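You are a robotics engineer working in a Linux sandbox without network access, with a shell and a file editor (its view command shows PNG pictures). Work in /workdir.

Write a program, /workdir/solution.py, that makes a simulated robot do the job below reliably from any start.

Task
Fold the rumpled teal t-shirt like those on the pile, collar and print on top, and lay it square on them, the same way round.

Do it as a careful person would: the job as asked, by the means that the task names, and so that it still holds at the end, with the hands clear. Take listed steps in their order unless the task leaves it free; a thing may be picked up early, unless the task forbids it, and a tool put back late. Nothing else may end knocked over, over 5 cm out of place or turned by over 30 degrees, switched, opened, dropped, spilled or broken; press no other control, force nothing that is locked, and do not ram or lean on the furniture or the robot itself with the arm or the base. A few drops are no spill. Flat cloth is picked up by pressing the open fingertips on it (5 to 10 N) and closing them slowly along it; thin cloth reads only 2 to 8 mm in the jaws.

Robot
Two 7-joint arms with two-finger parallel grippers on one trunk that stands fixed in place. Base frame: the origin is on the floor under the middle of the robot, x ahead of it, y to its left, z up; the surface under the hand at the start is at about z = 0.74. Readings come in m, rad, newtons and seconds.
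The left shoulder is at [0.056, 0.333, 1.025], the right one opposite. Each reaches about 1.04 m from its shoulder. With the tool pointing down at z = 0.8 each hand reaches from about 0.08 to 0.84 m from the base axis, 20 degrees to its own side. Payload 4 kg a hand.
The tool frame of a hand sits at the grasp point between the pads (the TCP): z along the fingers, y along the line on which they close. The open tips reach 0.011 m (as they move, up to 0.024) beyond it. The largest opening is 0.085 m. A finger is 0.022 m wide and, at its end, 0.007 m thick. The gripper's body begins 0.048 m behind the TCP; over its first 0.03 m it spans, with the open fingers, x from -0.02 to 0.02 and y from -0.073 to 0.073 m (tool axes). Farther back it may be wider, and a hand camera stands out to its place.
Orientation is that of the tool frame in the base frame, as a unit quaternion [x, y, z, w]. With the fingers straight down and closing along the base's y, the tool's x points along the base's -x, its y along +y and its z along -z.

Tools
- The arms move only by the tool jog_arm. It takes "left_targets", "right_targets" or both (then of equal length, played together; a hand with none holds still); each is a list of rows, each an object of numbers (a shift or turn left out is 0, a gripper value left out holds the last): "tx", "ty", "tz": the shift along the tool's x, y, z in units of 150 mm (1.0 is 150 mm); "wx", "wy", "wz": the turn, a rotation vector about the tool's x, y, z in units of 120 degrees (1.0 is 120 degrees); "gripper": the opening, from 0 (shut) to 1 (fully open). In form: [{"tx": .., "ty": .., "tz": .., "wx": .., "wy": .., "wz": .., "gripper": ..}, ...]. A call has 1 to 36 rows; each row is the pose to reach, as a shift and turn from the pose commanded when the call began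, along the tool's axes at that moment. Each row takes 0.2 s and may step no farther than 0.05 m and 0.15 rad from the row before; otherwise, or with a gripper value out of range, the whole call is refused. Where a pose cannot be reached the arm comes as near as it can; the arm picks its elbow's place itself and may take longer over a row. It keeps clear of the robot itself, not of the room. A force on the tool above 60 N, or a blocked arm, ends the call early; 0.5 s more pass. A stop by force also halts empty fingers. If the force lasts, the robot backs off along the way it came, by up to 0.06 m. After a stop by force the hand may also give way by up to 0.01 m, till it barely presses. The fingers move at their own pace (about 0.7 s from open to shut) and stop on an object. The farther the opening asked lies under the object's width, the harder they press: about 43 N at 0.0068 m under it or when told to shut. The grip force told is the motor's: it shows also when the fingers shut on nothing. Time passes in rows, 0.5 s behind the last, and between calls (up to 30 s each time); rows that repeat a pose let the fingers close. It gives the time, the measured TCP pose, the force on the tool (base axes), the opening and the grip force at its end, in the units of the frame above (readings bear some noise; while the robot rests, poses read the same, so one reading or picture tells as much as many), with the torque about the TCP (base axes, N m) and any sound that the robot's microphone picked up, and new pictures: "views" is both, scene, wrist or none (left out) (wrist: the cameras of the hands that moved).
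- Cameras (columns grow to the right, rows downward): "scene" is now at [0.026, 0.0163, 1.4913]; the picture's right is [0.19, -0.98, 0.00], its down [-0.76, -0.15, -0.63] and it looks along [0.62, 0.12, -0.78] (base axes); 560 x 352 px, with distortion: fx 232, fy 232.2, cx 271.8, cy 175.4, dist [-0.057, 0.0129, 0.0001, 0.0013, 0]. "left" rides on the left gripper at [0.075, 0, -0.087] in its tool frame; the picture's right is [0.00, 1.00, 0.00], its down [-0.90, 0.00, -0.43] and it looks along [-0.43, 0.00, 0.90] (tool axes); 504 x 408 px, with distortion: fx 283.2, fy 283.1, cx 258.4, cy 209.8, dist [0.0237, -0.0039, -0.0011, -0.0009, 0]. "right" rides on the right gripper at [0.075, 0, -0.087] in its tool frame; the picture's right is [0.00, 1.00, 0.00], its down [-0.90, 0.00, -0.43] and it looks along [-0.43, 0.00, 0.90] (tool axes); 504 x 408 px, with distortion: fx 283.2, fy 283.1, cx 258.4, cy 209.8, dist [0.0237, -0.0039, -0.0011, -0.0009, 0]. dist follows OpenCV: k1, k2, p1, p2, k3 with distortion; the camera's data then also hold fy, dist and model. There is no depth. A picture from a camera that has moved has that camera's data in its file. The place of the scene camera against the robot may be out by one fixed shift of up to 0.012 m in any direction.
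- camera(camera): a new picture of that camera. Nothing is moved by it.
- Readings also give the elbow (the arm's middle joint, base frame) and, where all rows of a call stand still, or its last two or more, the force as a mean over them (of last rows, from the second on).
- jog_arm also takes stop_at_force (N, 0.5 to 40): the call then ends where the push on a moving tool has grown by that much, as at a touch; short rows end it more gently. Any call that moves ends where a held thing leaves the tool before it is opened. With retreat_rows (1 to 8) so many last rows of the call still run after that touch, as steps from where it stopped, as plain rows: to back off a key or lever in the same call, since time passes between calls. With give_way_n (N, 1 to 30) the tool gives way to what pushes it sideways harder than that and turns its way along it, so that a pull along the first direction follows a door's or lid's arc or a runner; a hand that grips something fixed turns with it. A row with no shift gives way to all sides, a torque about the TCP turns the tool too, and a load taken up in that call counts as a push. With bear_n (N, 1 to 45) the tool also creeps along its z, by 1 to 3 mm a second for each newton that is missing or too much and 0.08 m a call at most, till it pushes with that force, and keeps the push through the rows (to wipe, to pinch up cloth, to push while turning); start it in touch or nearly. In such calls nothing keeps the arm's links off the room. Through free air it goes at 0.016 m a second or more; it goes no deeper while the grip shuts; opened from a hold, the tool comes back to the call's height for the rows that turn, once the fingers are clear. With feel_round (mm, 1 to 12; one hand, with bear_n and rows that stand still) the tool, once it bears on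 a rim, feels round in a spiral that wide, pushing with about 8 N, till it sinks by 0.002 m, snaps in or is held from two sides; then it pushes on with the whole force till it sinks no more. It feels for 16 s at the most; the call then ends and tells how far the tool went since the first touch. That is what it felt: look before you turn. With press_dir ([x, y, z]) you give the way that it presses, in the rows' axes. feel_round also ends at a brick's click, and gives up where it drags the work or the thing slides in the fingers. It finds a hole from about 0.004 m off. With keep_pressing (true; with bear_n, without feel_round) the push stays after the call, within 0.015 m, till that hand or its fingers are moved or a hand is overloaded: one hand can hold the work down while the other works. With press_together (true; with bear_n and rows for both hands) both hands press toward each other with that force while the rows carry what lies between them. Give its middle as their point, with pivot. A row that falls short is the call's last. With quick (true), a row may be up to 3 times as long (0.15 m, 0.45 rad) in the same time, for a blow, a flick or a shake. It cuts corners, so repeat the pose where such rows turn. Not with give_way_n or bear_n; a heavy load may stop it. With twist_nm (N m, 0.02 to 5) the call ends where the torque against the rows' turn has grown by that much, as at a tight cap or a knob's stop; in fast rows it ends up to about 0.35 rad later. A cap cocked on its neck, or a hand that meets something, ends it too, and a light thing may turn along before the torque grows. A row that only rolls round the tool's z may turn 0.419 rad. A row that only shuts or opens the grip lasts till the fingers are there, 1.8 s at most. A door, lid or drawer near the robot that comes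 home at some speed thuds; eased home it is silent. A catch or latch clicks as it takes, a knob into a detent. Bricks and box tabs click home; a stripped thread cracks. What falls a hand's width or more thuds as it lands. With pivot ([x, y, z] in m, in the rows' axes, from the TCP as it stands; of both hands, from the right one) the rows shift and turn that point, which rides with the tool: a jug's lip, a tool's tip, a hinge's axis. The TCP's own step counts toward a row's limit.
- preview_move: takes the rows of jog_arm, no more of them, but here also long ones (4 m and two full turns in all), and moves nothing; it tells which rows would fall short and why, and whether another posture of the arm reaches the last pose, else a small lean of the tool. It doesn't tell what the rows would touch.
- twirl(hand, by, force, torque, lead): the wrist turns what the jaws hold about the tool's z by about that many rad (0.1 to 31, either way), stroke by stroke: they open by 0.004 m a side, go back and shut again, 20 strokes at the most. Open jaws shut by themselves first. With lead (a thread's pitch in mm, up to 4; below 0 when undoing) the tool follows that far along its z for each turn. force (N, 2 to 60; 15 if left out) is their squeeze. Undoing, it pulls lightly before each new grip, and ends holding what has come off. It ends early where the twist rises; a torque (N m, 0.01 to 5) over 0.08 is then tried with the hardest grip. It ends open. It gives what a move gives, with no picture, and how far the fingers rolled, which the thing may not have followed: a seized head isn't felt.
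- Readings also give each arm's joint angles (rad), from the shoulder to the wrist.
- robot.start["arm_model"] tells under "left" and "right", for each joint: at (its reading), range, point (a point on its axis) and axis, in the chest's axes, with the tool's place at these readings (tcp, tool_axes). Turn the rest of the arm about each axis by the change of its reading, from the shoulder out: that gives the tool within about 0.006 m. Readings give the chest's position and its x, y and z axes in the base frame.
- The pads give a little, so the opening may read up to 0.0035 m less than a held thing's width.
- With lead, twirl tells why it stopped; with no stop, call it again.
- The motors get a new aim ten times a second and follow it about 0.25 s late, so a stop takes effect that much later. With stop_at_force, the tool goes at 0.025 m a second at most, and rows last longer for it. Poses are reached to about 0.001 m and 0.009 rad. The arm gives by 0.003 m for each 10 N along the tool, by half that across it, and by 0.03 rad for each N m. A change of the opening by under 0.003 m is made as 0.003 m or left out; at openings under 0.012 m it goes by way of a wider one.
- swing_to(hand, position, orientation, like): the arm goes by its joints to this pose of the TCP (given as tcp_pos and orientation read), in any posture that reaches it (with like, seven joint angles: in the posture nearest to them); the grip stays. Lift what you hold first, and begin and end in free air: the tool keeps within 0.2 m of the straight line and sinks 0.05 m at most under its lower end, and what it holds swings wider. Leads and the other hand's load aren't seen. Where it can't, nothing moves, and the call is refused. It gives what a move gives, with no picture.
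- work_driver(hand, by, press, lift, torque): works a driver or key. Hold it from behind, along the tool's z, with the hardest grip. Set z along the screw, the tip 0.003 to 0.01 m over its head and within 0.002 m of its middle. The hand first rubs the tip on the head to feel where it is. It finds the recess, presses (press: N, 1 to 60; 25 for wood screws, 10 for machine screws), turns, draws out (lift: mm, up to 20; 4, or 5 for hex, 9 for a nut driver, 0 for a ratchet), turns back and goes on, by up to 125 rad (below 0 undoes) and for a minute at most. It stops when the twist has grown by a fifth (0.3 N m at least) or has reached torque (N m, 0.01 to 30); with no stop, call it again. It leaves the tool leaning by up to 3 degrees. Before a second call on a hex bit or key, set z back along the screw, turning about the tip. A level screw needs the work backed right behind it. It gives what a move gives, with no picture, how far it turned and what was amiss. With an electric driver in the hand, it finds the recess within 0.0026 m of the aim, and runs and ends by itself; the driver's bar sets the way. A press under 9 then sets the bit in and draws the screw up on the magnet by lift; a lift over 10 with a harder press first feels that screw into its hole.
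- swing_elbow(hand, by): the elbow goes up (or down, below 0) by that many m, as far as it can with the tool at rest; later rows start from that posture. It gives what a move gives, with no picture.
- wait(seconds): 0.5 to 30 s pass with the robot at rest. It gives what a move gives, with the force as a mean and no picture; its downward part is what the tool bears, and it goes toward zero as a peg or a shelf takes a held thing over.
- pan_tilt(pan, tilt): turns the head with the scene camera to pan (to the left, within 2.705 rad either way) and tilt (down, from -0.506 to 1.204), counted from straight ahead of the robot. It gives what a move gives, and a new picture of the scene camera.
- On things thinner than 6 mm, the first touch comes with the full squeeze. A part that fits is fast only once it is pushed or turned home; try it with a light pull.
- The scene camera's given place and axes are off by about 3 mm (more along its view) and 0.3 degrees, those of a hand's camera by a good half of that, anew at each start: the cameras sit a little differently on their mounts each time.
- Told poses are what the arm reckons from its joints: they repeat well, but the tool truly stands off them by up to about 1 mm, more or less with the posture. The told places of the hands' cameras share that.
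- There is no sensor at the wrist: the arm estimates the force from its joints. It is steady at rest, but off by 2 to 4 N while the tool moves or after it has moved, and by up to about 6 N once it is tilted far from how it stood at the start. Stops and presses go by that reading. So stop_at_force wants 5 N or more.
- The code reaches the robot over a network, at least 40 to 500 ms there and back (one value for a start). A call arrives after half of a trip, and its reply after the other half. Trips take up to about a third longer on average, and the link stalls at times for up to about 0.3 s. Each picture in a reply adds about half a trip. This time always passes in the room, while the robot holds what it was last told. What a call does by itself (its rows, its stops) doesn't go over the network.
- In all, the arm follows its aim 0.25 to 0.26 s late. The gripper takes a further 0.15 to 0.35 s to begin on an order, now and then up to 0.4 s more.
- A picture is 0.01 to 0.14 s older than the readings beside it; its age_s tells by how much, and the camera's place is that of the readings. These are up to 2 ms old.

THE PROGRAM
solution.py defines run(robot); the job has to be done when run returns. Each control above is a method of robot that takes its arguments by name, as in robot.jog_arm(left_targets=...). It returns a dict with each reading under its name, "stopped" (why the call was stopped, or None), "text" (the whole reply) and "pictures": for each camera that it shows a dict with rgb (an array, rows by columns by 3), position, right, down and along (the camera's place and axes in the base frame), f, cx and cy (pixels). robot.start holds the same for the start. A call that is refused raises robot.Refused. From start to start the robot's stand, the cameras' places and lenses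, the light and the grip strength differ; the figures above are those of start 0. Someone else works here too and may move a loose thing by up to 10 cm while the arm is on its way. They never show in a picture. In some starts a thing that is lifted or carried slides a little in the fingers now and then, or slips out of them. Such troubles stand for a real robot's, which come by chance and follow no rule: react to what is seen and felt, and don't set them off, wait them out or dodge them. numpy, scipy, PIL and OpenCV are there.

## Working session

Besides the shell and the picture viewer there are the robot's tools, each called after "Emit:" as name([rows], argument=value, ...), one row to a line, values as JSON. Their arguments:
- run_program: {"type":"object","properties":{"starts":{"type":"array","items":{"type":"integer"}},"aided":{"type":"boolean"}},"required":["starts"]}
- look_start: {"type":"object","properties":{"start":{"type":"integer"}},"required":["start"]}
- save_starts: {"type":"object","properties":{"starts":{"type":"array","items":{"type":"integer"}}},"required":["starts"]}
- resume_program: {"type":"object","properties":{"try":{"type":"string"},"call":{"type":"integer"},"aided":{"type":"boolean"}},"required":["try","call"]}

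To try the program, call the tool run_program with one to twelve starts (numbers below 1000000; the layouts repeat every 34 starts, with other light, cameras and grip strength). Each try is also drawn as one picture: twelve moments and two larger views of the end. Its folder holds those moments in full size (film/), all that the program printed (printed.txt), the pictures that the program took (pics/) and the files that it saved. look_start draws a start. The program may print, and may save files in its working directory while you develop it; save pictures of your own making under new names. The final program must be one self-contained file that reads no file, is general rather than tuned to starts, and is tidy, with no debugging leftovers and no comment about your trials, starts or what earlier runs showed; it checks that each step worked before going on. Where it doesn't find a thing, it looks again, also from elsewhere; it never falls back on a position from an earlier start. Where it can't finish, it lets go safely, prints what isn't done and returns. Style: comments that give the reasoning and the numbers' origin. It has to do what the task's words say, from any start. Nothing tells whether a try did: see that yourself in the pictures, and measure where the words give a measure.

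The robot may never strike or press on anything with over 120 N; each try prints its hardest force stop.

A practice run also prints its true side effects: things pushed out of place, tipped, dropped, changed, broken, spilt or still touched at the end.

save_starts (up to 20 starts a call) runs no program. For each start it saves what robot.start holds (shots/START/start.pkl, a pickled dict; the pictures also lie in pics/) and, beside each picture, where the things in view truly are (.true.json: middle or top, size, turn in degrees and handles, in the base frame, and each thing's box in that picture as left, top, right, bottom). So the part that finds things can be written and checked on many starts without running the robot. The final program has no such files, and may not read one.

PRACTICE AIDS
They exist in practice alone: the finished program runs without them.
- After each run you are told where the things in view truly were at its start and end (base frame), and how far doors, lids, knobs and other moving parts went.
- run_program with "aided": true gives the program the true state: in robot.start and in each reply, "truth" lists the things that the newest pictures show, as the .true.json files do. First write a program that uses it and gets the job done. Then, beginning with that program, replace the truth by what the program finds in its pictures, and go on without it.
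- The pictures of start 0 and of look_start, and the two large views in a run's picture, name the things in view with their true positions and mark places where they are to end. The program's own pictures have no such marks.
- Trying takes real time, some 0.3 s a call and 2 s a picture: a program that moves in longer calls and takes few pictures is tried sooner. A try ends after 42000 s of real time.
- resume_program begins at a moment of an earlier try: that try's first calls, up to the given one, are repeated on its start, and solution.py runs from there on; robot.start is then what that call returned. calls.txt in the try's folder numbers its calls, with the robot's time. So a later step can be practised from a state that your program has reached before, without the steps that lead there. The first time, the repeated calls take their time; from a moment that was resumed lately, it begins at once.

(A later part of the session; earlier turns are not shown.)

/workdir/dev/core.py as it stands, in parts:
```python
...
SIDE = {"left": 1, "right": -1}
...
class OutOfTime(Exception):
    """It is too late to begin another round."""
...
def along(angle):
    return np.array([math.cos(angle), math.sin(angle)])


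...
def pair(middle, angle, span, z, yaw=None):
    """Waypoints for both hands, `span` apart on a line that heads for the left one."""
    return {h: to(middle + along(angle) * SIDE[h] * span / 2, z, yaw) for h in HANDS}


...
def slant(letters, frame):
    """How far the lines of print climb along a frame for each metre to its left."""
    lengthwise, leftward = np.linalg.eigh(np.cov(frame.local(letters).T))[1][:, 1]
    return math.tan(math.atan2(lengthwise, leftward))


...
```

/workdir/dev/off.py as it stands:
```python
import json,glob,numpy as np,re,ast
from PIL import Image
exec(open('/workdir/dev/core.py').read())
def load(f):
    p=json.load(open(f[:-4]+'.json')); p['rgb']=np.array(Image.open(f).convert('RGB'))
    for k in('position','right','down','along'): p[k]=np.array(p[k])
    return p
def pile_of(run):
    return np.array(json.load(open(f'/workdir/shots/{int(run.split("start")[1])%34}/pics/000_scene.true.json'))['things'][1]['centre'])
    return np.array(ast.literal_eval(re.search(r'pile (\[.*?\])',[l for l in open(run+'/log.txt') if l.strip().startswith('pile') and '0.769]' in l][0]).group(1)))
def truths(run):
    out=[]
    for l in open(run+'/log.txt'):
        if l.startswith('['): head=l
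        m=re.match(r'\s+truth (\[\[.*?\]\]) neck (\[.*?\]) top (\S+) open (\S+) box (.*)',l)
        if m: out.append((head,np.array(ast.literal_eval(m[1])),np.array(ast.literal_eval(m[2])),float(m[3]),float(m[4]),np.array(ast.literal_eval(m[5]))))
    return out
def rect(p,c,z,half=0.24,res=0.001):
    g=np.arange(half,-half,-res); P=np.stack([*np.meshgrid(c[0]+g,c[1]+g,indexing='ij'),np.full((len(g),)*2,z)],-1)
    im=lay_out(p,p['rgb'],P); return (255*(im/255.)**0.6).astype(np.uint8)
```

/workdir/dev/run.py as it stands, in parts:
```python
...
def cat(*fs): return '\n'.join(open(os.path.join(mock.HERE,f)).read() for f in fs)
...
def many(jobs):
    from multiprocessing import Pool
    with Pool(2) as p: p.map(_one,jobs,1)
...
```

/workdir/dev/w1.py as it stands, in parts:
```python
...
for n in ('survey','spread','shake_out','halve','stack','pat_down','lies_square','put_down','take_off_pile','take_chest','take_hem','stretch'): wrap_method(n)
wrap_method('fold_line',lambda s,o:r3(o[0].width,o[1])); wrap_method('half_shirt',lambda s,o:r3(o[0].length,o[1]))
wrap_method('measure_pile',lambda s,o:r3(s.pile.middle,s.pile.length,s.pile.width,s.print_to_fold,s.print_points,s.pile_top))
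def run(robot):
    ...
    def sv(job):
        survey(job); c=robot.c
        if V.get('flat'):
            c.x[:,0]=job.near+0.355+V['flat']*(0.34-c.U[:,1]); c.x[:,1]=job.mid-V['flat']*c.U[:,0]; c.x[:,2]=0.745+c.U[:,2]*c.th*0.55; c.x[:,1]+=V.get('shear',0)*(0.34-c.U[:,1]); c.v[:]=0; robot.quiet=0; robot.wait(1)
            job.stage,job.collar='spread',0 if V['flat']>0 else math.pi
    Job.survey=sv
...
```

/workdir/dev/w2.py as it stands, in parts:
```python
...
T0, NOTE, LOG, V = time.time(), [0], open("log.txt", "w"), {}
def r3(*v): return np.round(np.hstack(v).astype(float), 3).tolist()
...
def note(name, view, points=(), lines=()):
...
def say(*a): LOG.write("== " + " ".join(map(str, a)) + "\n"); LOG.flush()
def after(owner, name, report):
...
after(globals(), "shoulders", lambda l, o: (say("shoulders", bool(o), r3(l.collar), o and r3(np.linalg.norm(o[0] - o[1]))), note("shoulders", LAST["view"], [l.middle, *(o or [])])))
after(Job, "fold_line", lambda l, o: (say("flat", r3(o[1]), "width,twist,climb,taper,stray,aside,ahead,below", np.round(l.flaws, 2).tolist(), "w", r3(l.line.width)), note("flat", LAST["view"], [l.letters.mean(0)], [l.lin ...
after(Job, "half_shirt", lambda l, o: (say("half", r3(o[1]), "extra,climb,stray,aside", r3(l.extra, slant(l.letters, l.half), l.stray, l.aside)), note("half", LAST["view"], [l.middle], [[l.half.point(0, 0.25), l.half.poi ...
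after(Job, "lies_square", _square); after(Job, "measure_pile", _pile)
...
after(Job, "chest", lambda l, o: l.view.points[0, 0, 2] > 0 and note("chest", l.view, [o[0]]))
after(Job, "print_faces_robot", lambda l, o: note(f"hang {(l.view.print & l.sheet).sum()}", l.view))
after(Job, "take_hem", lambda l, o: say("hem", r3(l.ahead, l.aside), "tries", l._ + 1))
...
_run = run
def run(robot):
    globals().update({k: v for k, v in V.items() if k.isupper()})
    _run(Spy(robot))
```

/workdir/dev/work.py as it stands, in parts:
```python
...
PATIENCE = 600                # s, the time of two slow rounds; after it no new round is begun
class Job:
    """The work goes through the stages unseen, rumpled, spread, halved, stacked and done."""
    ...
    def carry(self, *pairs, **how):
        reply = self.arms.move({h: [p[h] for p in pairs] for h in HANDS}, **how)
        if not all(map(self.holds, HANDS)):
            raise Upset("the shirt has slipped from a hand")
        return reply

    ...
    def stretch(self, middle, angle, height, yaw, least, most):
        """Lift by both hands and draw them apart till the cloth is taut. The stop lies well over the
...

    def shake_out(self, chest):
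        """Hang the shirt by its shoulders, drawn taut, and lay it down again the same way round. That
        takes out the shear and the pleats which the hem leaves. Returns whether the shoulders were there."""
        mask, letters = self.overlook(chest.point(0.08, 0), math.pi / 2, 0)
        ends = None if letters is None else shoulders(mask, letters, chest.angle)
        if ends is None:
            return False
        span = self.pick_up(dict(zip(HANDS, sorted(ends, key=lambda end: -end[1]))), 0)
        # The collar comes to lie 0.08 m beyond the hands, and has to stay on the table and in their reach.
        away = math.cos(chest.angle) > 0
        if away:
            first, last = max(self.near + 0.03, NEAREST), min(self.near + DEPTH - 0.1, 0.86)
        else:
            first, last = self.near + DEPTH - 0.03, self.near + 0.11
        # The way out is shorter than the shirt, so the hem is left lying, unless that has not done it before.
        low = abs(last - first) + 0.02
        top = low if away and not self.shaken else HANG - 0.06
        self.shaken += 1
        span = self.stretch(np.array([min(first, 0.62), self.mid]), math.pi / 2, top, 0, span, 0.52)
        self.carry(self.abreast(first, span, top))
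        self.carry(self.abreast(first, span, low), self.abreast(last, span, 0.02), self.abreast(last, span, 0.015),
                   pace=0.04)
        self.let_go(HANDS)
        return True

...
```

View /workdir/dev/t.png

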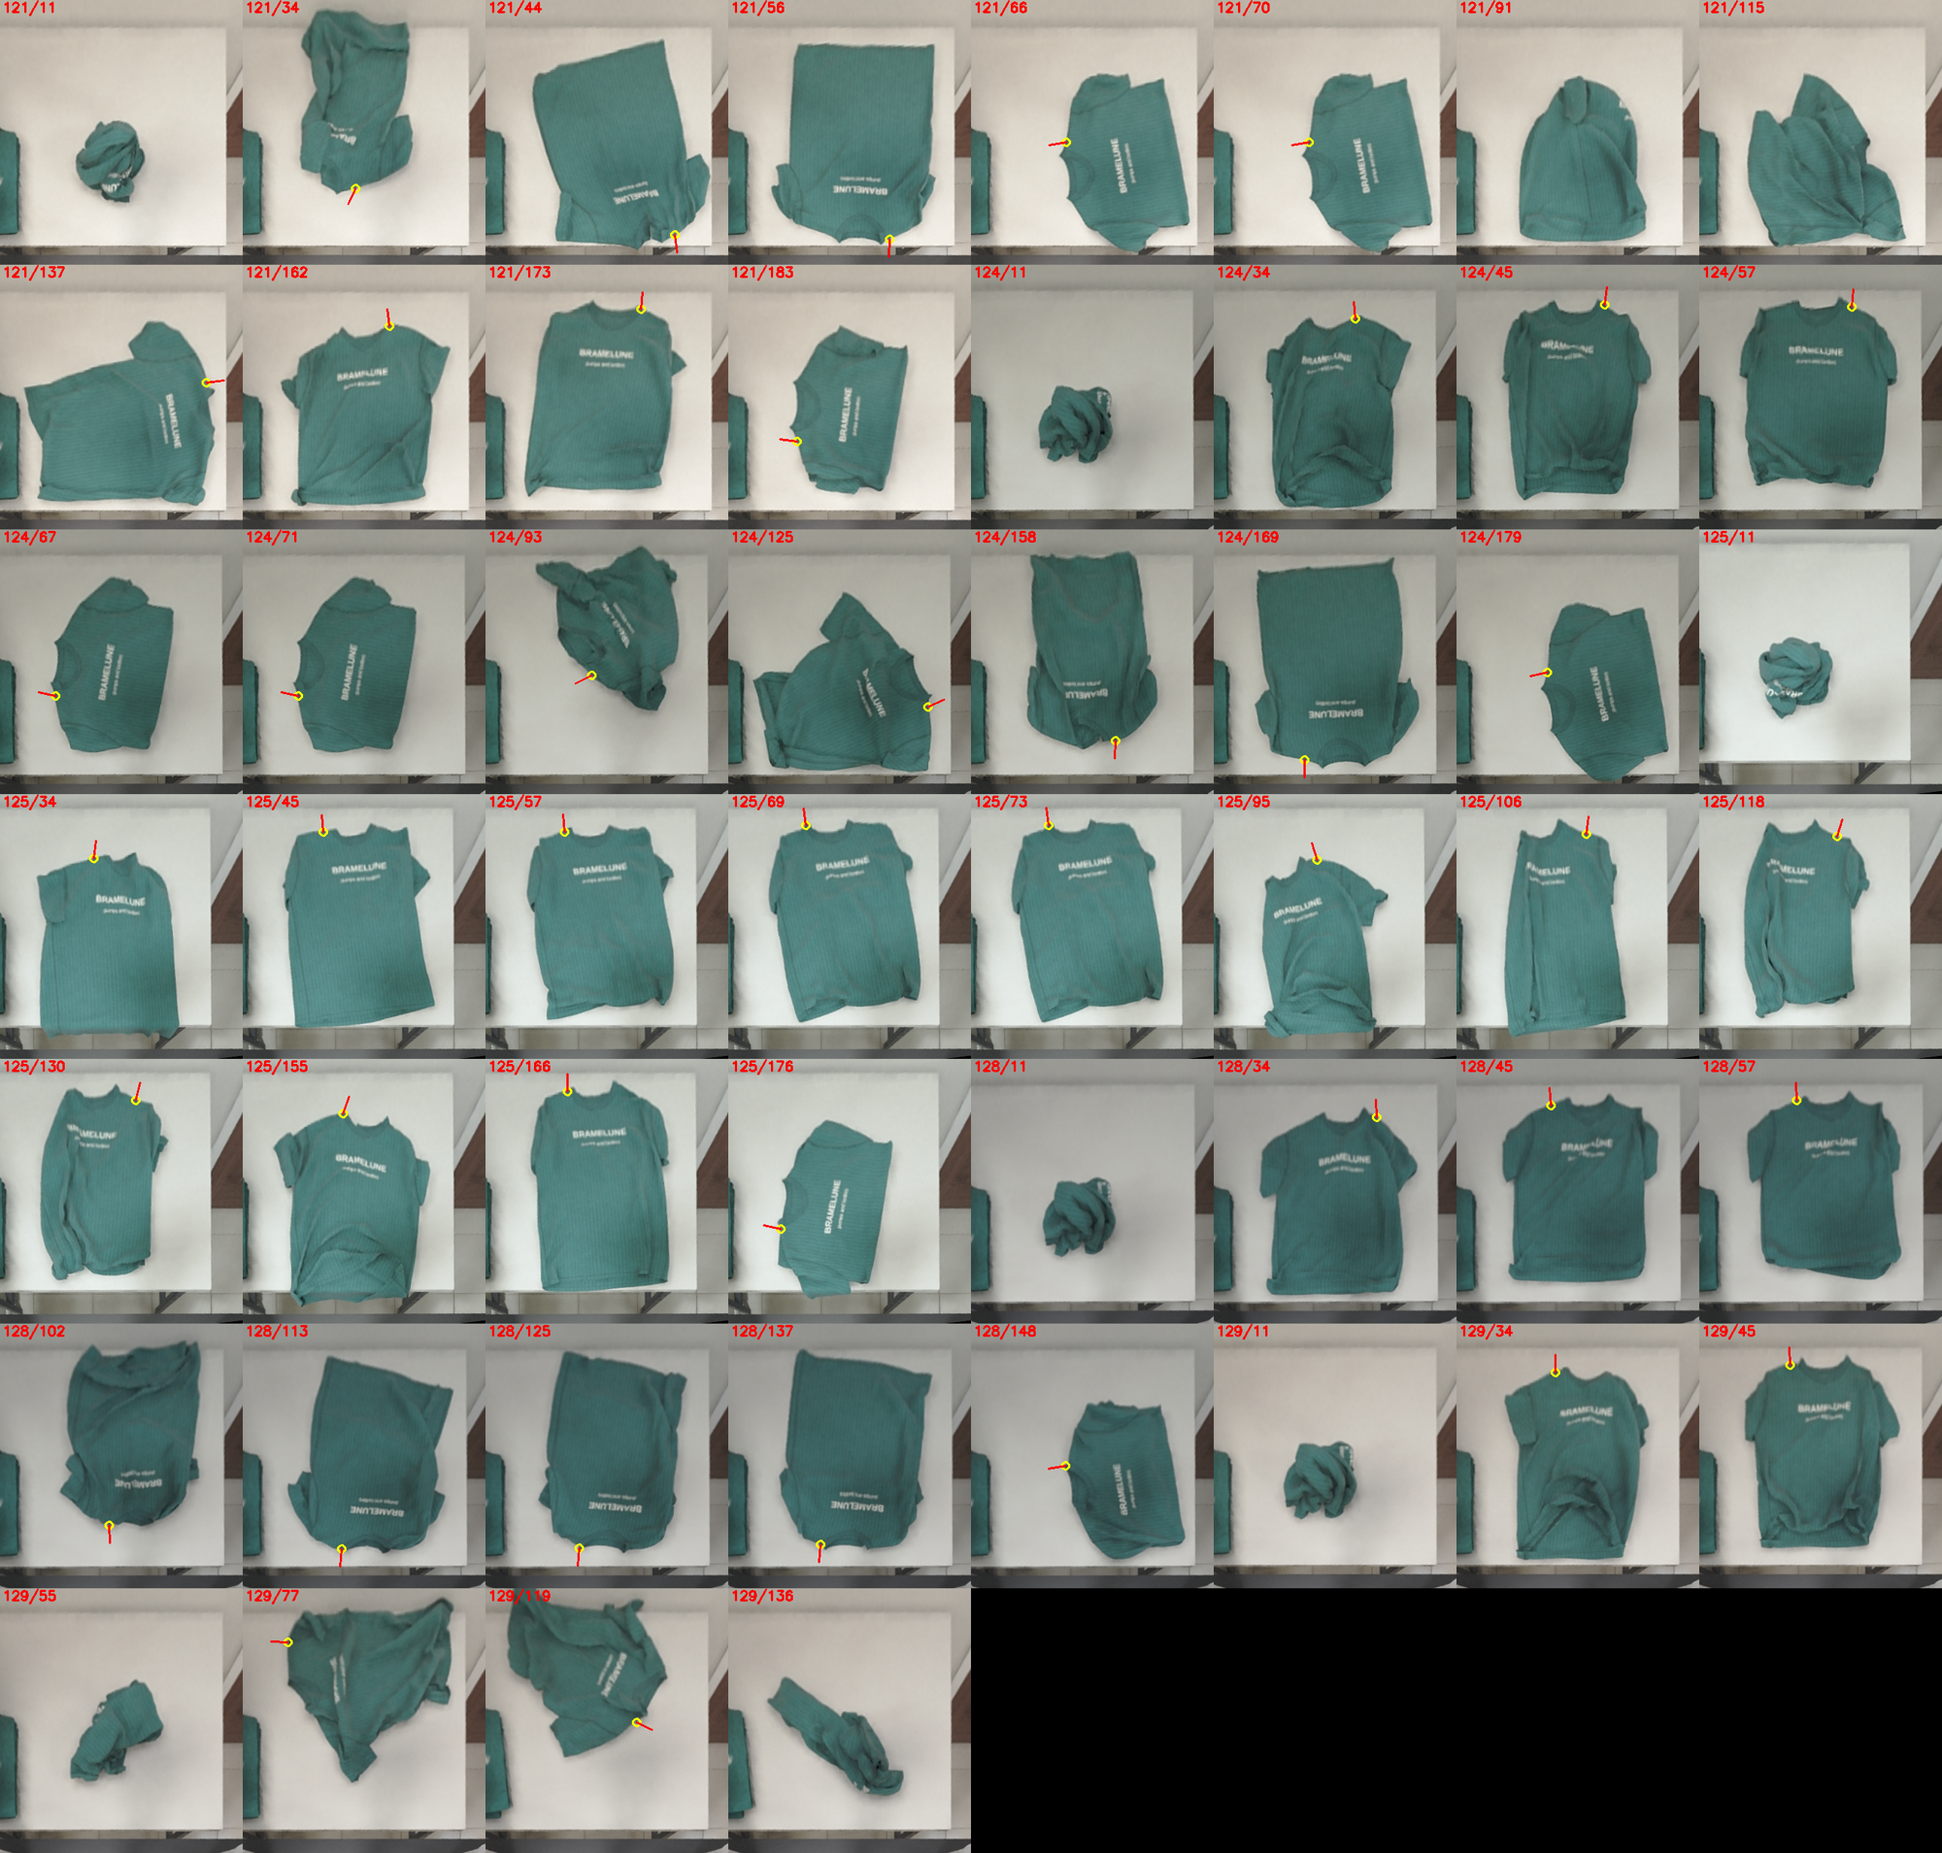

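```bash
cd /workdir/dev; cat k2.py k3.py run.py; grep -n "def \|class " mock.py
```

```text
from run import *
S=cat('core.py','work.py','w1.py')
J=[((S,14,0),dict(name='c',V=dict(flat=-1,PATIENCE=170))),((S,1,1),dict(name='d',slip=0.02,V=dict(PATIENCE=200)))]
many(J)
from run import *
S=cat('core.py','work.py','w1.py').replace('_run=run','_run0=run').replace('    _run(robot)','    _run1(robot)')
W=cat('w2.py').replace('V = time.time(), [0], open("log.txt", "w"), {}','_V = time.time(), [0], open("log.txt", "w"), {}')
S=cat('core.py','work.py')+W.replace('_run = run','_run0 = run').replace('_run(Spy','_run0(Spy')+cat('w1.py').replace("for n in ('survey'","for n in ('survey',) or ('survey'")
J=[((S,14,0),dict(name='c',V=dict(flat=-1,PATIENCE=10))),((S,1,1),dict(name='d',slip=0.02,V=dict(PATIENCE=150)))]
many(J)
import sys,os,shutil,time,json,numpy as np
from PIL import Image
import mock
def play(src,start=1,heap=0,name=None,V=None,**kw):
    out=f'/tmp/m/{name or f"{start}_{heap}"}'; shutil.rmtree(out,ignore_errors=True); os.makedirs(out+'/pics')
    r=mock.Robot(start,heap,out,**kw); g={'__name__':'sol'}; os.chdir(out)
    exec(compile(src,'sol','exec'),g)
    if V: g['V'].update(V)
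    so=sys.stdout; sys.stdout=open('printed.txt','w',1); t=time.time()
    try: g['run'](r)
    except BaseException:
        import traceback; traceback.print_exc(file=sys.stdout)
    print('END clock',round(r.clock),'active',round(r.active),'real',round(time.time()-t)); sys.stdout=so
    if r.film: r.savefilm('film.png')
    Image.fromarray(r.top()).save('top.png'); np.save('x.npy',r.c.x)
    return r
def cat(*fs): return '\n'.join(open(os.path.join(mock.HERE,f)).read() for f in fs)
def _one(a): play(*a[0],**a[1]); return 0
def many(jobs):
    from multiprocessing import Pool
    with Pool(2) as p: p.map(_one,jobs,1)
def sheet(paths,out,cols=4,scale=1):
    ims=[Image.open(p).convert('RGB') if os.path.exists(p) else None for p in paths]; w=max(i.width for i in ims if i); h=max(i.height for i in ims if i)
    S=Image.new('RGB',(w*cols,h*-(-len(ims)//cols)))
    for k,i in enumerate(ims):
        if i: S.paste(i,(w*(k%cols),h*(k//cols)))
    S.resize((int(S.width*scale),int(S.height*scale)),Image.LANCZOS).save(out)
10:class Refused(Exception): pass
11:def tipx(w): return 0.011+0.0571*(math.sqrt(1-((w/2-0.0051)/0.0571)**2)-0.7556)
14:def texture(S):
19:def tube(a,b,r,n=8):
27:def segdist(a,b,c,d):
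30:class Robot:
32:    def __init__(s,start=1,heap=0,out=None,aided=False,nocloth=False,slip=0.,**kw):
46:    def setboxes(s):
50:    def surf(s,p):
52:    def sink(s,p,R,w):
55:    def warn(s,m):
58:    def links(s,h):
62:    def check(s):
72:    def tick(s,goal,dt=0.2):
120:    def shot(s,big=1):
124:    def render(s,p,W,Hh,thin=False):
133:        def draw(V,T,A,id0):
146:    def picture(s,name):
156:    def truth(s):
159:    def reply(s,stopped,cams=()):
167:    def jog_arm(s,left_targets=None,right_targets=None,views=None,stop_at_force=None,bear_n=None,quick=False):
195:    def swing_to(s,hand,position,orientation,like=None):
199:    def wait(s,seconds):
202:    def camera(s,camera): s.tick({},0.2); return s.reply(None,[camera])
203:    def pan_tilt(s,pan,tilt):
207:    def top(s,res=0.003):
210:    def savefilm(s,path,n=40,lo=0,hi=None):
213:def make_heaps(k=4,**kw):
```

```bash
cd /workdir/dev; sed -n 72,119p mock.py; sed -n 167,195p mock.py
```

```text
    def tick(s,goal,dt=0.2):
        """goal: {hand:(p,R)}; hands go there in dt"""
        old=dict(s.pose); w0=dict(s.w); c=s.c; s.over=0
        for h in H:
            floor=0.003 if s.hold[h] is not None and len(s.hold[h][0]) else 0.
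            s.w[h]+=np.clip(max(s.aim[h],floor)-s.w[h],-0.12*dt,0.12*dt)
            p,R=goal.get(h,s.cmd[h]); pen=max(0,s.sink(p,R,s.w[h])); s.force[h]=pen*4000+(4 if pen>0 else 0)
            if s.force[h]>60: s.warn(f'force {h} {s.force[h]:.0f}')
            p=p+[0,0,pen]
            if np.abs(p-old[h][0]).max()>1e-5 or np.abs(R-old[h][1]).max()>1e-5:
                s.q[h],e=s.arm[h].ik(s.q[h],p,R)
                if e>0.003: s.warn(f'short {h} {e:.3f} at {p.round(2)} q {s.q[h].round(2)}'); p,R=s.arm[h].fk(s.q[h])[:2]
            s.pose[h]=(p,R)
        s.check(); s.clock+=dt
        if s.nocloth: return
        near=any(np.linalg.norm(c.x[:,:3]-(s.pose[h][0]+s.pose[h][1][:,2]*0.01),axis=1).min()<0.06 for h in H)
        if near: s.quiet=0
        if s.quiet>0.6: return
        s.active+=dt; n=max(1,round(dt/0.008)); caps={h:s.links(h)[2:] for h in H}; back=c.x.copy()
        for h in H:
            p,R=old[h]
            if s.w[h]<w0[h]-1e-6 and s.hold[h] is None and s.aim[h]<0.03 or s.hold[h] is None and s.w[h]<w0[h]-1e-6 and s.force[h]>0:
                l=(c.x[:,:3]-p)@R; t=tipx(w0[h]); sel=np.where((np.abs(l[:,0])<0.0135)&(np.abs(l[:,1])<w0[h]/2+0.006)&(l[:,2]<t+0.003)&(l[:,2]>-0.03)&(c.w>0))[0]
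                a=l[sel]; b=a.copy(); b[:,1]*=0.06; hgt=t-a[:,2]
                ymax=np.abs(a[:,1]).max(initial=0); b[:,2]=tipx(0)-np.minimum(0.05,hgt+0.8*(ymax-np.abs(a[:,1])))
                if len(sel): c.w[sel]=0; s.hold[h]=(sel,a,b,w0[h])
            elif s.hold[h] is not None and (s.w[h]>w0[h]+1e-6 or s.w[h]<0.004 and s.pose[h][0][2]>0.85 and s.rng.random()<s.slip*dt):
                if s.w[h]<=w0[h]+1e-6: s.warn(f'slip {h}'); s.slipped=True
                c.w[s.hold[h][0]]=1; s.hold[h]=None
        ws={h:Rot.from_matrix(old[h][1].T@s.pose[h][1]).as_rotvec() for h in H}
        for i in range(n):
            u=(i+1)/n; C=[];Rr=[]
            for h in H:
                p=old[h][0]+(s.pose[h][0]-old[h][0])*u; w=w0[h]+(s.w[h]-w0[h])*u; vel=(s.pose[h][0]-old[h][0])/dt
                if s.hold[h] is not None:
                    R=old[h][1]@rv(ws[h]*u); sel,a,b,wa=s.hold[h]; k=min(1,(wa-w)/(wa-0.003)); l=a+(b-a)*k
                    c.kv[sel,:3]=(l@R.T+p-c.x[sel,:3])/0.008
                if near:
                    for j,(a,b,r) in enumerate(caps[h]):
                        if j>=4 and (s.hold[h] is not None or w<0.012): continue
                        C.append((a-vel*dt*(1-i/n),b-a,vel)); Rr.append(r)
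            c.caps(np.array(C).reshape(-1,3,3),Rr); c.advance()
        s.quiet=s.quiet+dt if np.percentile(np.abs(c.x-back).max(1),99)<0.004*dt else 0
        if all(s.hold[h] is not None for h in H):
            a,b=(s.hold[h][0] for h in H); rest=np.linalg.norm(c.U[a,None,:2]-c.U[None,b,:2],axis=2); cur=np.linalg.norm(c.x[a,None,:3]-c.x[None,b,:3],axis=2)
            s.over=(cur-rest).max()-0.01
            if (cur-rest).max()>0.06: s.warn(f'overstretched by {(cur-rest).max():.3f}')
        if s.out and s.active>=s.nextfilm: s.nextfilm=s.active+1.; s.film.append(s.shot())
    def jog_arm(s,left_targets=None,right_targets=None,views=None,stop_at_force=None,bear_n=None,quick=False):
        rows={h:r for h,r in zip(H,(left_targets,right_targets)) if r}; n=len(next(iter(rows.values()))); P={}
        if not 1<=n<=36 or any(len(r)!=n for r in rows.values()): raise Refused('row count')
        for h,rs in rows.items():
            p0,R0=s.cmd[h]; P[h]=[(p0,R0,None)]
            for r in rs:
                p=p0+R0@np.array([r.get(k,0) for k in('tx','ty','tz')])*0.15; R=R0@rv(np.array([r.get(k,0) for k in('wx','wy','wz')])*2*math.pi/3); k=3 if quick else 1
                w=Rot.from_matrix(P[h][-1][1].T@R).as_rotvec()
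                if np.linalg.norm(p-P[h][-1][0])>0.05*k or np.linalg.norm(w)>(0.15*k if np.linalg.norm(w[:2])>1e-3 or quick else 0.419) or not 0<=r.get('gripper',0)<=1: raise Refused(f'row {len(P[h])} steps farther than a row can')
                P[h].append((p,R,r.get('gripper')))
        stopped=None; s.slipped=False; s.tick({},0.1)
        for i in range(1,n+1):
            for h in P:
                if P[h][i][2] is not None: s.aim[h]=P[h][i][2]*0.085
                p,R=P[h][i][:2]
                if bear_n: p=p+R[:,2]*(0.0005-s.sink(p,R,s.w[h]))/max(0.3,-R[2,2])
                if stop_at_force and s.sink(p,R,s.w[h])>0: p=p+[0,0,s.sink(p,R,s.w[h])-0.0003]; stopped=f'stopped in row {i} ({h} hand): the force on the tool changed by as much as was asked'
                s.cmd[h]=(p,R)
            s.tick({h:s.cmd[h] for h in P})
            if all(np.abs(P[h][i][0]-P[h][i-1][0]).max()<1e-6 for h in P):
                while any(abs(s.w[h]-s.aim[h])>0.0035 for h in P): s.tick({})
            if stop_at_force and s.over>0.004: stopped='the force on the tool changed by as much as was asked'
            if s.slipped: stopped='a held thing left the tool'
            if stopped: break
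        s.tick({},0.24); s.tick({},0.24)
        for h in P:
            if np.linalg.norm(s.pose[h][0]-s.cmd[h][0])>0.02: s.cmd[h]=s.pose[h]
        return s.reply(stopped,(['scene'] if views in('both','scene') else [])+(list(P) if views in('both','wrist') else []))
    def swing_to(s,hand,position,orientation,like=None):
```

```bash
cd /workdir/dev; python - <<'E'
w=open('w2.py').read()
w=w.replace('''say("half", r3(o[1]), "extra,climb,stray,aside", r3(l.extra, slant(l.letters, l.half), l.stray, l.aside))''','''say("half", r3(o[2]), "L,extra,climb,stray,aside", r3(l.half.length, l.extra, slant(l.letters, l.half), l.stray, l.aside))''')
w=w.replace('''"w", r3(l.line.width))''','''"w,depth", r3(l.line.width, l.depth))''')
w=w.replace('''after(Job, "print_faces_robot"''','''after(Job, "shoulder", lambda l, o: o and (say("beside collar", r3(o[0])), note("beside", l.view, [o[0]])))\nafter(Job, "print_faces_robot"''')
open('w2.py','w').write(w)
w=open('w1.py').read()
w=w.replace("r3(o[0].length,o[1])","r3(o[0].length,o[1],o[2])").replace("job.stage,job.collar='spread',","job.stage,job.collar=V.get('stage','spread'),")
open('w1.py','w').write(w)
E
cat > k4.py <<'E'
from run import *
W=cat('w2.py').replace('V = time.time(), [0], open("log.txt", "w"), {}','_V = time.time(), [0], open("log.txt", "w"), {}')
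S=cat('core.py','work.py')+W.replace('_run = run','_run0 = run').replace('_run(Spy','_run0(Spy').replace('in V.items()','in _V.items()')+cat('w1.py').replace("for n in ('survey'","for n in ('survey',) or ('survey'")
hook='''
class G:
    n=0
    def random(s):
        s.n+=1; return 0 if s.n==2 else 1
def arm(robot=robot,G=G,f=Job.stretch,done=[]):
    def g(self,m,a,h,*r):
        if 0.3<h<0.42 and not done: done.append(1); robot.rng0=robot.rng; G.__getattr__=lambda s,k:getattr(robot.rng0,k); robot.rng=G(); robot.slip=1
        try: return f(self,m,a,h,*r)
        finally: robot.slip=0
    Job.stretch=g
arm()
'''
J=[((S,14,0),dict(name='c',V=dict(flat=1,PATIENCE=140,hook=hook))),((S,1,1),dict(name='d',V=dict(flat=1,stage='rumpled',PATIENCE=100)))]
many(J)
E
timeout 560 python k4.py; for n in c d; do cat /tmp/m/$n/printed.txt; grep "^==" /tmp/m/$n/log.txt | cut -c1-160; done
```

```text
   [ measure_pile 31 unseen [0.404, 0.465, 0.359, 0.281, 0.158, 873.0, 0.78] ]
   [ survey 31 rumpled  ]
   [ fold_line 62 spread [0.448, 0.167] ]
  !!MOCK 68.8 slip right
Setback: a held thing left the tool
   [ fold_line 79 spread [0.446, 0.687] ]
   [ measure_pile 105 halved [0.405, 0.465, 0.356, 0.281, 0.155, 874.0, 0.78] ]
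   [ half_shirt 108 halved [0.362, 0.012, 0.381] ]
Not done: the shirt lies on the pile, but not neatly.
END clock 163 active 81 real 175
== table [0.74, 0.2, -0.365] pile [0.78, 0.404, 0.465, 0.0, 0.359, 0.281, 0.158, 873.0]
== shoulders True [0.198] [0.364]
== grip [3.0, 3.0]
== span 0.344
== shake_out -> True spread 58
== flat [0.167] width,twist,climb,taper,stray,aside,ahead,below [0.05, 0.0, 0.09, 0.0, 0.17, 0.14, 0.15, -0.47] w,depth [0.448, 0.159]
== grip [3.0, 3.0]
== stretch raised Upset('a held thing left the tool')
== halve raised Upset('a held thing left the tool')
== put_down -> None spread 73
== flat [0.687] width,twist,climb,taper,stray,aside,ahead,below [0.08, 0.06, 0.31, 0.0, 0.09, 0.42, 0.17, 0.69] w,depth [0.446, 0.159]
== grip [3.0, 3.0]
== span 0.392
== halve -> True halved 102
== table [0.74, 0.2, -0.365] pile [0.78, 0.405, 0.465, 0.0, 0.356, 0.281, 0.155, 874.0]
== half [0.381] L,extra,climb,stray,aside [0.362, 0.012, -0.047, 0.004, 0.01]
== grip [3.0, 3.0]
== stack -> True stacked 136
== pat_down -> None stacked 152
== square? False far,left,near,right [0.004, 0.017, 0.062, 0.037] print [0.016, -0.034, -0.098, 1.008]
== put_down -> None stacked 159
   [ measure_pile 30 unseen [0.455, 0.465, 0.356, 0.281, 0.155, 877.0, 0.78] ]
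   [ survey 30 rumpled  ]
   [ fold_line 126 spread [0.446, 0.301] ]
   [ measure_pile 152 halved [0.455, 0.465, 0.356, 0.281, 0.155, 868.0, 0.78] ]
   [ half_shirt 155 halved [0.35, 0.0, 0.223] ]
  !!MOCK 179.9 arms close together (np.float64(0.014671416047572862), 0, 1)
  !!MOCK 180.5 arms close together (np.float64(0.014671416047572862), 0, 1)
Not done: the shirt lies on the pile, but not neatly.
END clock 210 active 133 real 277
== table [0.74, 0.248, -0.375] pile [0.78, 0.455, 0.465, 0.0, 0.356, 0.281, 0.155, 877.0]
== beside collar [0.933, -0.146]
== beside collar [0.933, -0.146]
== beside collar [0.933, -0.146]
== grip [3.0]
== grip [3.0]
== span 0.67
== grip [3.0]
== hem [0.33, -0.138] tries 1
== span 0.32
== spread -> None spread 98
== shoulders True [0.196] [0.365]
== grip [3.0, 3.0]
== span 0.344
== shake_out -> True spread 123
== flat [0.301] width,twist,climb,taper,stray,aside,ahead,below [0.09, 0.08, 0.02, 0.04, 0.06, 0.14, 0.13, 0.3] w,depth [0.446, 0.155]
== grip [3.0, 3.0]
== span 0.392
== halve -> True halved 149
== table [0.74, 0.248, -0.375] pile [0.78, 0.455, 0.465, 0.0, 0.356, 0.281, 0.155, 868.0]
== half [0.223] L,extra,climb,stray,aside [0.35, 0.0, -0.012, 0.001, 0.005]
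== grip [3.0, 3.0]
== stack -> True stacked 183
== pat_down -> None stacked 199
== report lies_square AttributeError("type object 'L' has no attribute 'shift'")
== put_down -> None stacked 207
```

```bash
cd /workdir/dev; sed -n 249,345p work.py; sed -n 385,415p work.py; cat v11.py
```

```text
        return span

    def put_down(self):
        """Lay whatever hangs from the hands on the table, drawn out, and let go of it."""
        arms = self.arms
        held = [h for h in HANDS if self.holds(h) and arms.spot[h][2] > self.table + 0.05]
        lifts = [np.linalg.norm(arms.tips(h) - np.append(xy, self.table)) for h, xy in self.taken.items()]
        if held and max(lifts, default=1) < 0.25:
            # So little lifted, most of the shirt still lies as it did: put back, it needs one more shake at most.
            arms.move({h: [to(self.taken[h], self.table + 0.02)] for h in held}, pace=0.035)
            self.shaken = min(self.shaken, 1)
        elif any(arms.spot[h][2] > self.table + 0.1 for h in held):
            hand, self.collar, self.stage = max(held, key=arms.opening), None, "rumpled"
            # Side by side over the table's middle, the arms are out of each other's way.
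            ways = self.abreast(0.5, 0.3, 0.5, 0)
            for h in HANDS:
                ways[h][4:] = 0 if h == hand else PINCH_OPEN, 0, 0
            arms.move({h: [to(z=arms.spot[h][2] + 0.03, grip=ways[h][4]), ways[h]] for h in HANDS})
            # It comes to lie aslant, with 0.17 m or more between its line and the edges or the pile.
            way = [to((0.64, self.mid - 0.15 * SIDE[hand]), self.table + HANG),
                   to((self.near + 0.17, self.mid + 0.15 * SIDE[hand]), self.table + 0.05)]
            arms.move({hand: way, OTHER[hand]: [self.park(OTHER[hand])] * 2})
        self.let_go(HANDS, park=False)

    # ---- spreading

    def chest(self, view):
        """The tip of the lobe that bears the print, as the collar lies just beyond the lettering."""
        mask = shirt_in(view)
        letters = lettering(view, mask)
        if letters is not None:
            return farthest(mask & within(letters.mean(0), 0.09), PLAN[mask].mean(0))
        return farthest(mask, PLAN[mask].mean(0)) if self.collar is None else tip_of(mask, along(self.collar))

    def shoulder(self, view):
        """The point beside the collar, where a pinch takes the upper half alone even of a halved shirt."""
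        mask = shirt_in(view)
        letters, hint = lettering(view, mask), np.zeros(2) if self.collar is None else along(self.collar)
        return None if letters is None else beside_collar(mask, letters, hint)

    def take_chest(self):
        """Pinch the shirt near its collar. The lobes of a heap stand some 0.025 m high. Returns the hand."""
        self.clear_view()
        if self.shoulder(self.view("scene")):
            choose, radii, above = lambda view: self.shoulder(view) or self.chest(view), (0.04,), 0.005
        else:
            choose, radii, above = self.chest, (0.09, 0.03), 0.025
        hand = "left" if choose(self.view("scene", above=above))[0][1] > 0.02 else "right"
        self.take_corner(hand, choose, radii, above)
        return hand

    def take_off_pile(self):
        """Pinch the shirt on the pile beside its collar, so that one corner of the hem will hang lowest;
        further in after a miss. On so soft a bed the fingers take the top layers alone. Returns the hand."""
        xy, surface = self.pile.point(*np.array([0.1, -0.07]) / (1 + self.setbacks)), self.pile_top + 0.015
        self.arms.move({"left": [to(xy, surface + 0.13, 0, PINCH_OPEN, (0, 0))]})
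        self.close_on({"left": xy}, surface)
        self.arms.move({"left": [to(z=surface + 0.33)]})
        return "left"

    def trail(self, hand):
        """Let the shirt hang from one hand, then draw out two thirds of it, going down no faster than
        along, so that its lowest corner lies alone on the other hand's side."""
        side, free = SIDE[hand], OTHER[hand]
        way = [to(z=min(self.arms.spot[hand][2] + 0.15, self.table + HANG)),
               to((0.55, self.mid - 0.19 * side), self.table + HANG, 0, lean=(0, 0)),
               to((0.55, self.mid + 0.29 * side), self.table + 0.29)]
        self.arms.move({hand: way, free: [self.park(free)] * 3}, views="scene")
        if not self.holds(hand):
            raise Upset("the shirt has slipped from the hand")

    def take_hem(self, upper):
        """From the chest in one hand to one corner of the hem in each."""
        lower = OTHER[upper]
        # The shirt is laid toward the robot and askew, which brings the free corner to the upper hand's side.
        skew, outward = -0.26 * SIDE[lower], along(0.19 * SIDE[lower])
        x, y = self.near + 0.08, self.mid - 0.04 * SIDE[lower]
        better = None
        for _ in range(5):
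            # Hung by its chest, a shirt's lowest point is a corner of the hem.
            if not better:
                self.trail(upper)
            self.take_corner(lower, better or corner_toward((0, SIDE[lower])))
            # Hung by chest and corner, some 0.55 m apart, its lowest point is the hem's other corner,
            # less than the hem's width under the hands: lay it down so.
            span = self.stretch((x, y) + along(skew) * 0.48, skew + math.pi / 2, 0.48, 0, 0.44, 0.72)
            # The left hand comes down a hand's breadth short of the pile.
            end = np.array([x, min(y, self.pile.corners()[:, 1].min() - 0.06 - span / 2)])
            self.carry(pair(end, skew + math.pi / 2, span, self.table + 0.06), views="scene")
            tip = corner_toward(outward)(self.view("scene"))[0]
            ahead, aside = Box(self.arms.tips(lower)[:2], skew).local(tip)
            # A corner that lies more toward the chest than ahead belongs to a sleeve. One that lies much
            # closer than the hem is wide tells that the hand has a bunch; it had better take that one.
            of_hem = abs(aside) < ahead
            if of_hem and 0.55 < math.hypot(ahead, aside) / (BODY * self.pile.width) < 1.15:
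                self.let_go([upper])
                self.take_corner(upper, corner_toward(outward))
            first, last = max(self.near + 0.03, NEAREST), min(self.near + DEPTH - 0.1, 0.86)
        else:
            first, last = self.near + DEPTH - 0.03, self.near + 0.11
        # The way out is shorter than the shirt, so the hem is left lying, unless that has not done it before.
        low = abs(last - first) + 0.02
        top = low if away and not self.shaken else HANG - 0.06
        self.shaken += 1
        span = self.stretch(np.array([min(first, 0.62), self.mid]), math.pi / 2, top, 0, span, 0.52)
        self.carry(self.abreast(first, span, top))
        self.carry(self.abreast(first, span, low), self.abreast(last, span, 0.02), self.abreast(last, span, 0.015),
                   pace=0.04)
        self.let_go(HANDS)
        return True

    # ---- folding

    def fold_line(self, mask, letters, angle):
        """A Box as wide as the spread shirt on the line where it is to be halved, heading for the collar,
        and the shirt's worst flaw as a share of what is allowed."""
        frame = Box(letters.mean(0), angle)
        for _ in range(3):
            # The sleeves end 0.1 m under the print.
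            (left, one, stray), (right, two, other) = (edge_of(mask, frame, -0.33, -0.13, side) for side in (1, -1))
            frame = Box(frame.middle, (one + two) / 2)
        aside, ahead = neckline(mask, frame)
        short = self.pile.length - self.print_to_fold - ahead
        # Where wrinkles have shortened the chest, the fold goes lower, to share the error between print and
        # collar. It comes out 0.004 m further from the robot than it is pinched, and a half that is too
        # short does less harm than one that is too long.
        depth = self.print_to_fold + 0.6 * np.clip(short, 0, 0.045) + 0.004 * math.cos(angle) - 0.007
        # The print slants with the knit's rows, but more with wrinkles, so under half of its slant is followed.
from off import *
import sys
def pile_c(s): return np.array(json.load(open(f'/workdir/shots/{int(s)%34}/pics/000_scene.true.json'))['things'][1]['centre'])
ims=[]; run0=sys.argv[1]
def fin(im,t):
    px=lambda q:(int(240-q[1]*1000),int(240-q[0]*1000))
    cv2.rectangle(im,px((0.186,0.143)),px((-0.186,-0.143)),(255,255,0),1); cv2.line(im,(240,30),(240,70),(255,255,0),1)
    cv2.putText(im,t,(3,18),0,0.6,(255,0,0),2); return im
S=sys.argv[2].split(',')
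run=f'/workdir/runs/{run0}_start{S[0]}'; c=pile_c(S[0])
ims.append(fin(rect(load(sorted(glob.glob(run+'/pics/*_left.png'))[3]),c,0.775),'pile'))
for s in S:
    run=f'/workdir/runs/{run0}_start{s}'; c=pile_c(s)
    ims.append(fin(rect(load(sorted(glob.glob(run+'/pics/*_left.png'))[-1]),c,0.795),f'{s}'))
ims+=[ims[0]*0]*(-len(ims)%4)
Image.fromarray(np.vstack([np.hstack(ims[i:i+4]) for i in range(0,len(ims),4)])).save('t.png')
```

```bash
cd /workdir/dev; for f in ../runs/015_start*/log.txt; do grep -m1 "== span" $f | tr '\n' ' '; grep -m1 "== hem" $f; done; python - <<'E'
w=open('work.py').read()
def rep(a,b):
    global w
    assert w.count(a)==1,(w.count(a),a)
    w=w.replace(a,b)
rep('''            span = self.stretch((x, y) + along(skew) * 0.48, skew + math.pi / 2, 0.48, 0, 0.44, 0.72)
''','''            span = self.stretch((x, y) + along(skew) * drop, skew + math.pi / 2, drop, 0, 0.44, 0.72)
''')
rep('''            self.carry(pair(end, skew + math.pi / 2, span, self.table + 0.06), views="scene")
''','''            self.carry(pair(end + along(skew) * drop, skew + math.pi / 2, span, self.table + drop),
                       pair(end, skew + math.pi / 2, span, self.table + 0.06), views="scene")
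''')
rep('''        x, y = self.near + 0.08, self.mid - 0.04 * SIDE[lower]
        better = None
''','''        x, y, drop = self.near + 0.08, self.mid - 0.04 * SIDE[lower], 0.48
        better = None
''')
rep("        # The way out is shorter than the shirt, so the hem is left lying, unless that has not done it before.\n",
    "        # The way out is shorter than the shirt, so its hem is left lying; but a second shake lifts all of it.\n")
rep("            # So little lifted, most of the shirt still lies as it did: put back, it needs one more shake at most.\n",
    "            # Lifted so little, most of the shirt still lies as it did; put back, it may have another shake.\n")
open('work.py','w').write(w)
E
cat core.py work.py > /tmp/s.py; python -m py_compile /tmp/s.py; awk 'length>120' /tmp/s.py; python -m pyflakes /tmp/s.py 2>&1 | head
cat > k5.py <<'E'
from run import *
S=cat('core.py','work.py','w1.py').replace("def shake_out(self, chest):","def shake_out(self, chest):\n        raise OutOfTime()")
J=[((S,14,0),dict(name='c',V=dict(flat=-1,stage='rumpled',PATIENCE=100))),((S,1,1),dict(name='d',V=dict(PATIENCE=100)))]
many(J)
E
timeout 500 python k5.py; cat /tmp/m/c/printed.txt /tmp/m/d/printed.txt
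```

```text
== span 0.546 == hem [0.346, -0.163] tries 1
== span 0.491 == hem [0.259, -0.103] tries 1
== span 0.467 == hem [0.23, 0.18] tries 3
== span 0.45 == hem [0.254, 0.017] tries 1
== span 0.498 == hem [0.332, -0.17] tries 2
== span 0.572 == hem [0.346, 0.163] tries 1
== span 0.539 == hem [0.264, -0.148] tries 1
== span 0.532 == hem [0.376, 0.172] tries 1
== span 0.535 == hem [0.31, -0.176] tries 1
== span 0.57 == hem [0.328, -0.153] tries 1
== span 0.562 == hem [0.316, -0.173] tries 1
== span 0.546 == hem [0.269, -0.194] tries 1
python3.13: No module named pyflakes
   [ measure_pile 31 unseen [0.404, 0.465, 0.359, 0.281, 0.158, 871.0, 0.78] ]
   [ survey 31 rumpled  ]
   [ take_chest 43 rumpled left ]
   [ stretch 67 rumpled 0.6399606997880939 ]
   [ take_hem 82 rumpled  ]
   [ stretch 88 rumpled 0.31005727097442404 ]
   [ spread 98 spread  ]
   [ put_down 101 spread  ]
Not done: the shirt lies on the table, not folded.
END clock 102 active 57 real 129
   [ measure_pile 30 unseen [0.455, 0.465, 0.356, 0.281, 0.155, 877.0, 0.78] ]
   [ survey 30 rumpled  ]
   [ take_chest 53 rumpled right ]
   [ stretch 76 rumpled 0.5801360478684149 ]
   [ take_hem 90 rumpled  ]
   [ stretch 96 rumpled 0.35997214139866995 ]
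   [ spread 108 spread  ]
   [ put_down 110 spread  ]
Not done: the shirt lies on the table, not folded.
END clock 112 active 62 real 136
```

```bash
cd /workdir/dev; cp core.py old/core_016.py; cp work.py old/work_016.py; cat core.py work.py > ../solution.py; python -m py_compile ../solution.py; wc -l ../solution.py
```

```text
1159 ../solution.py
```

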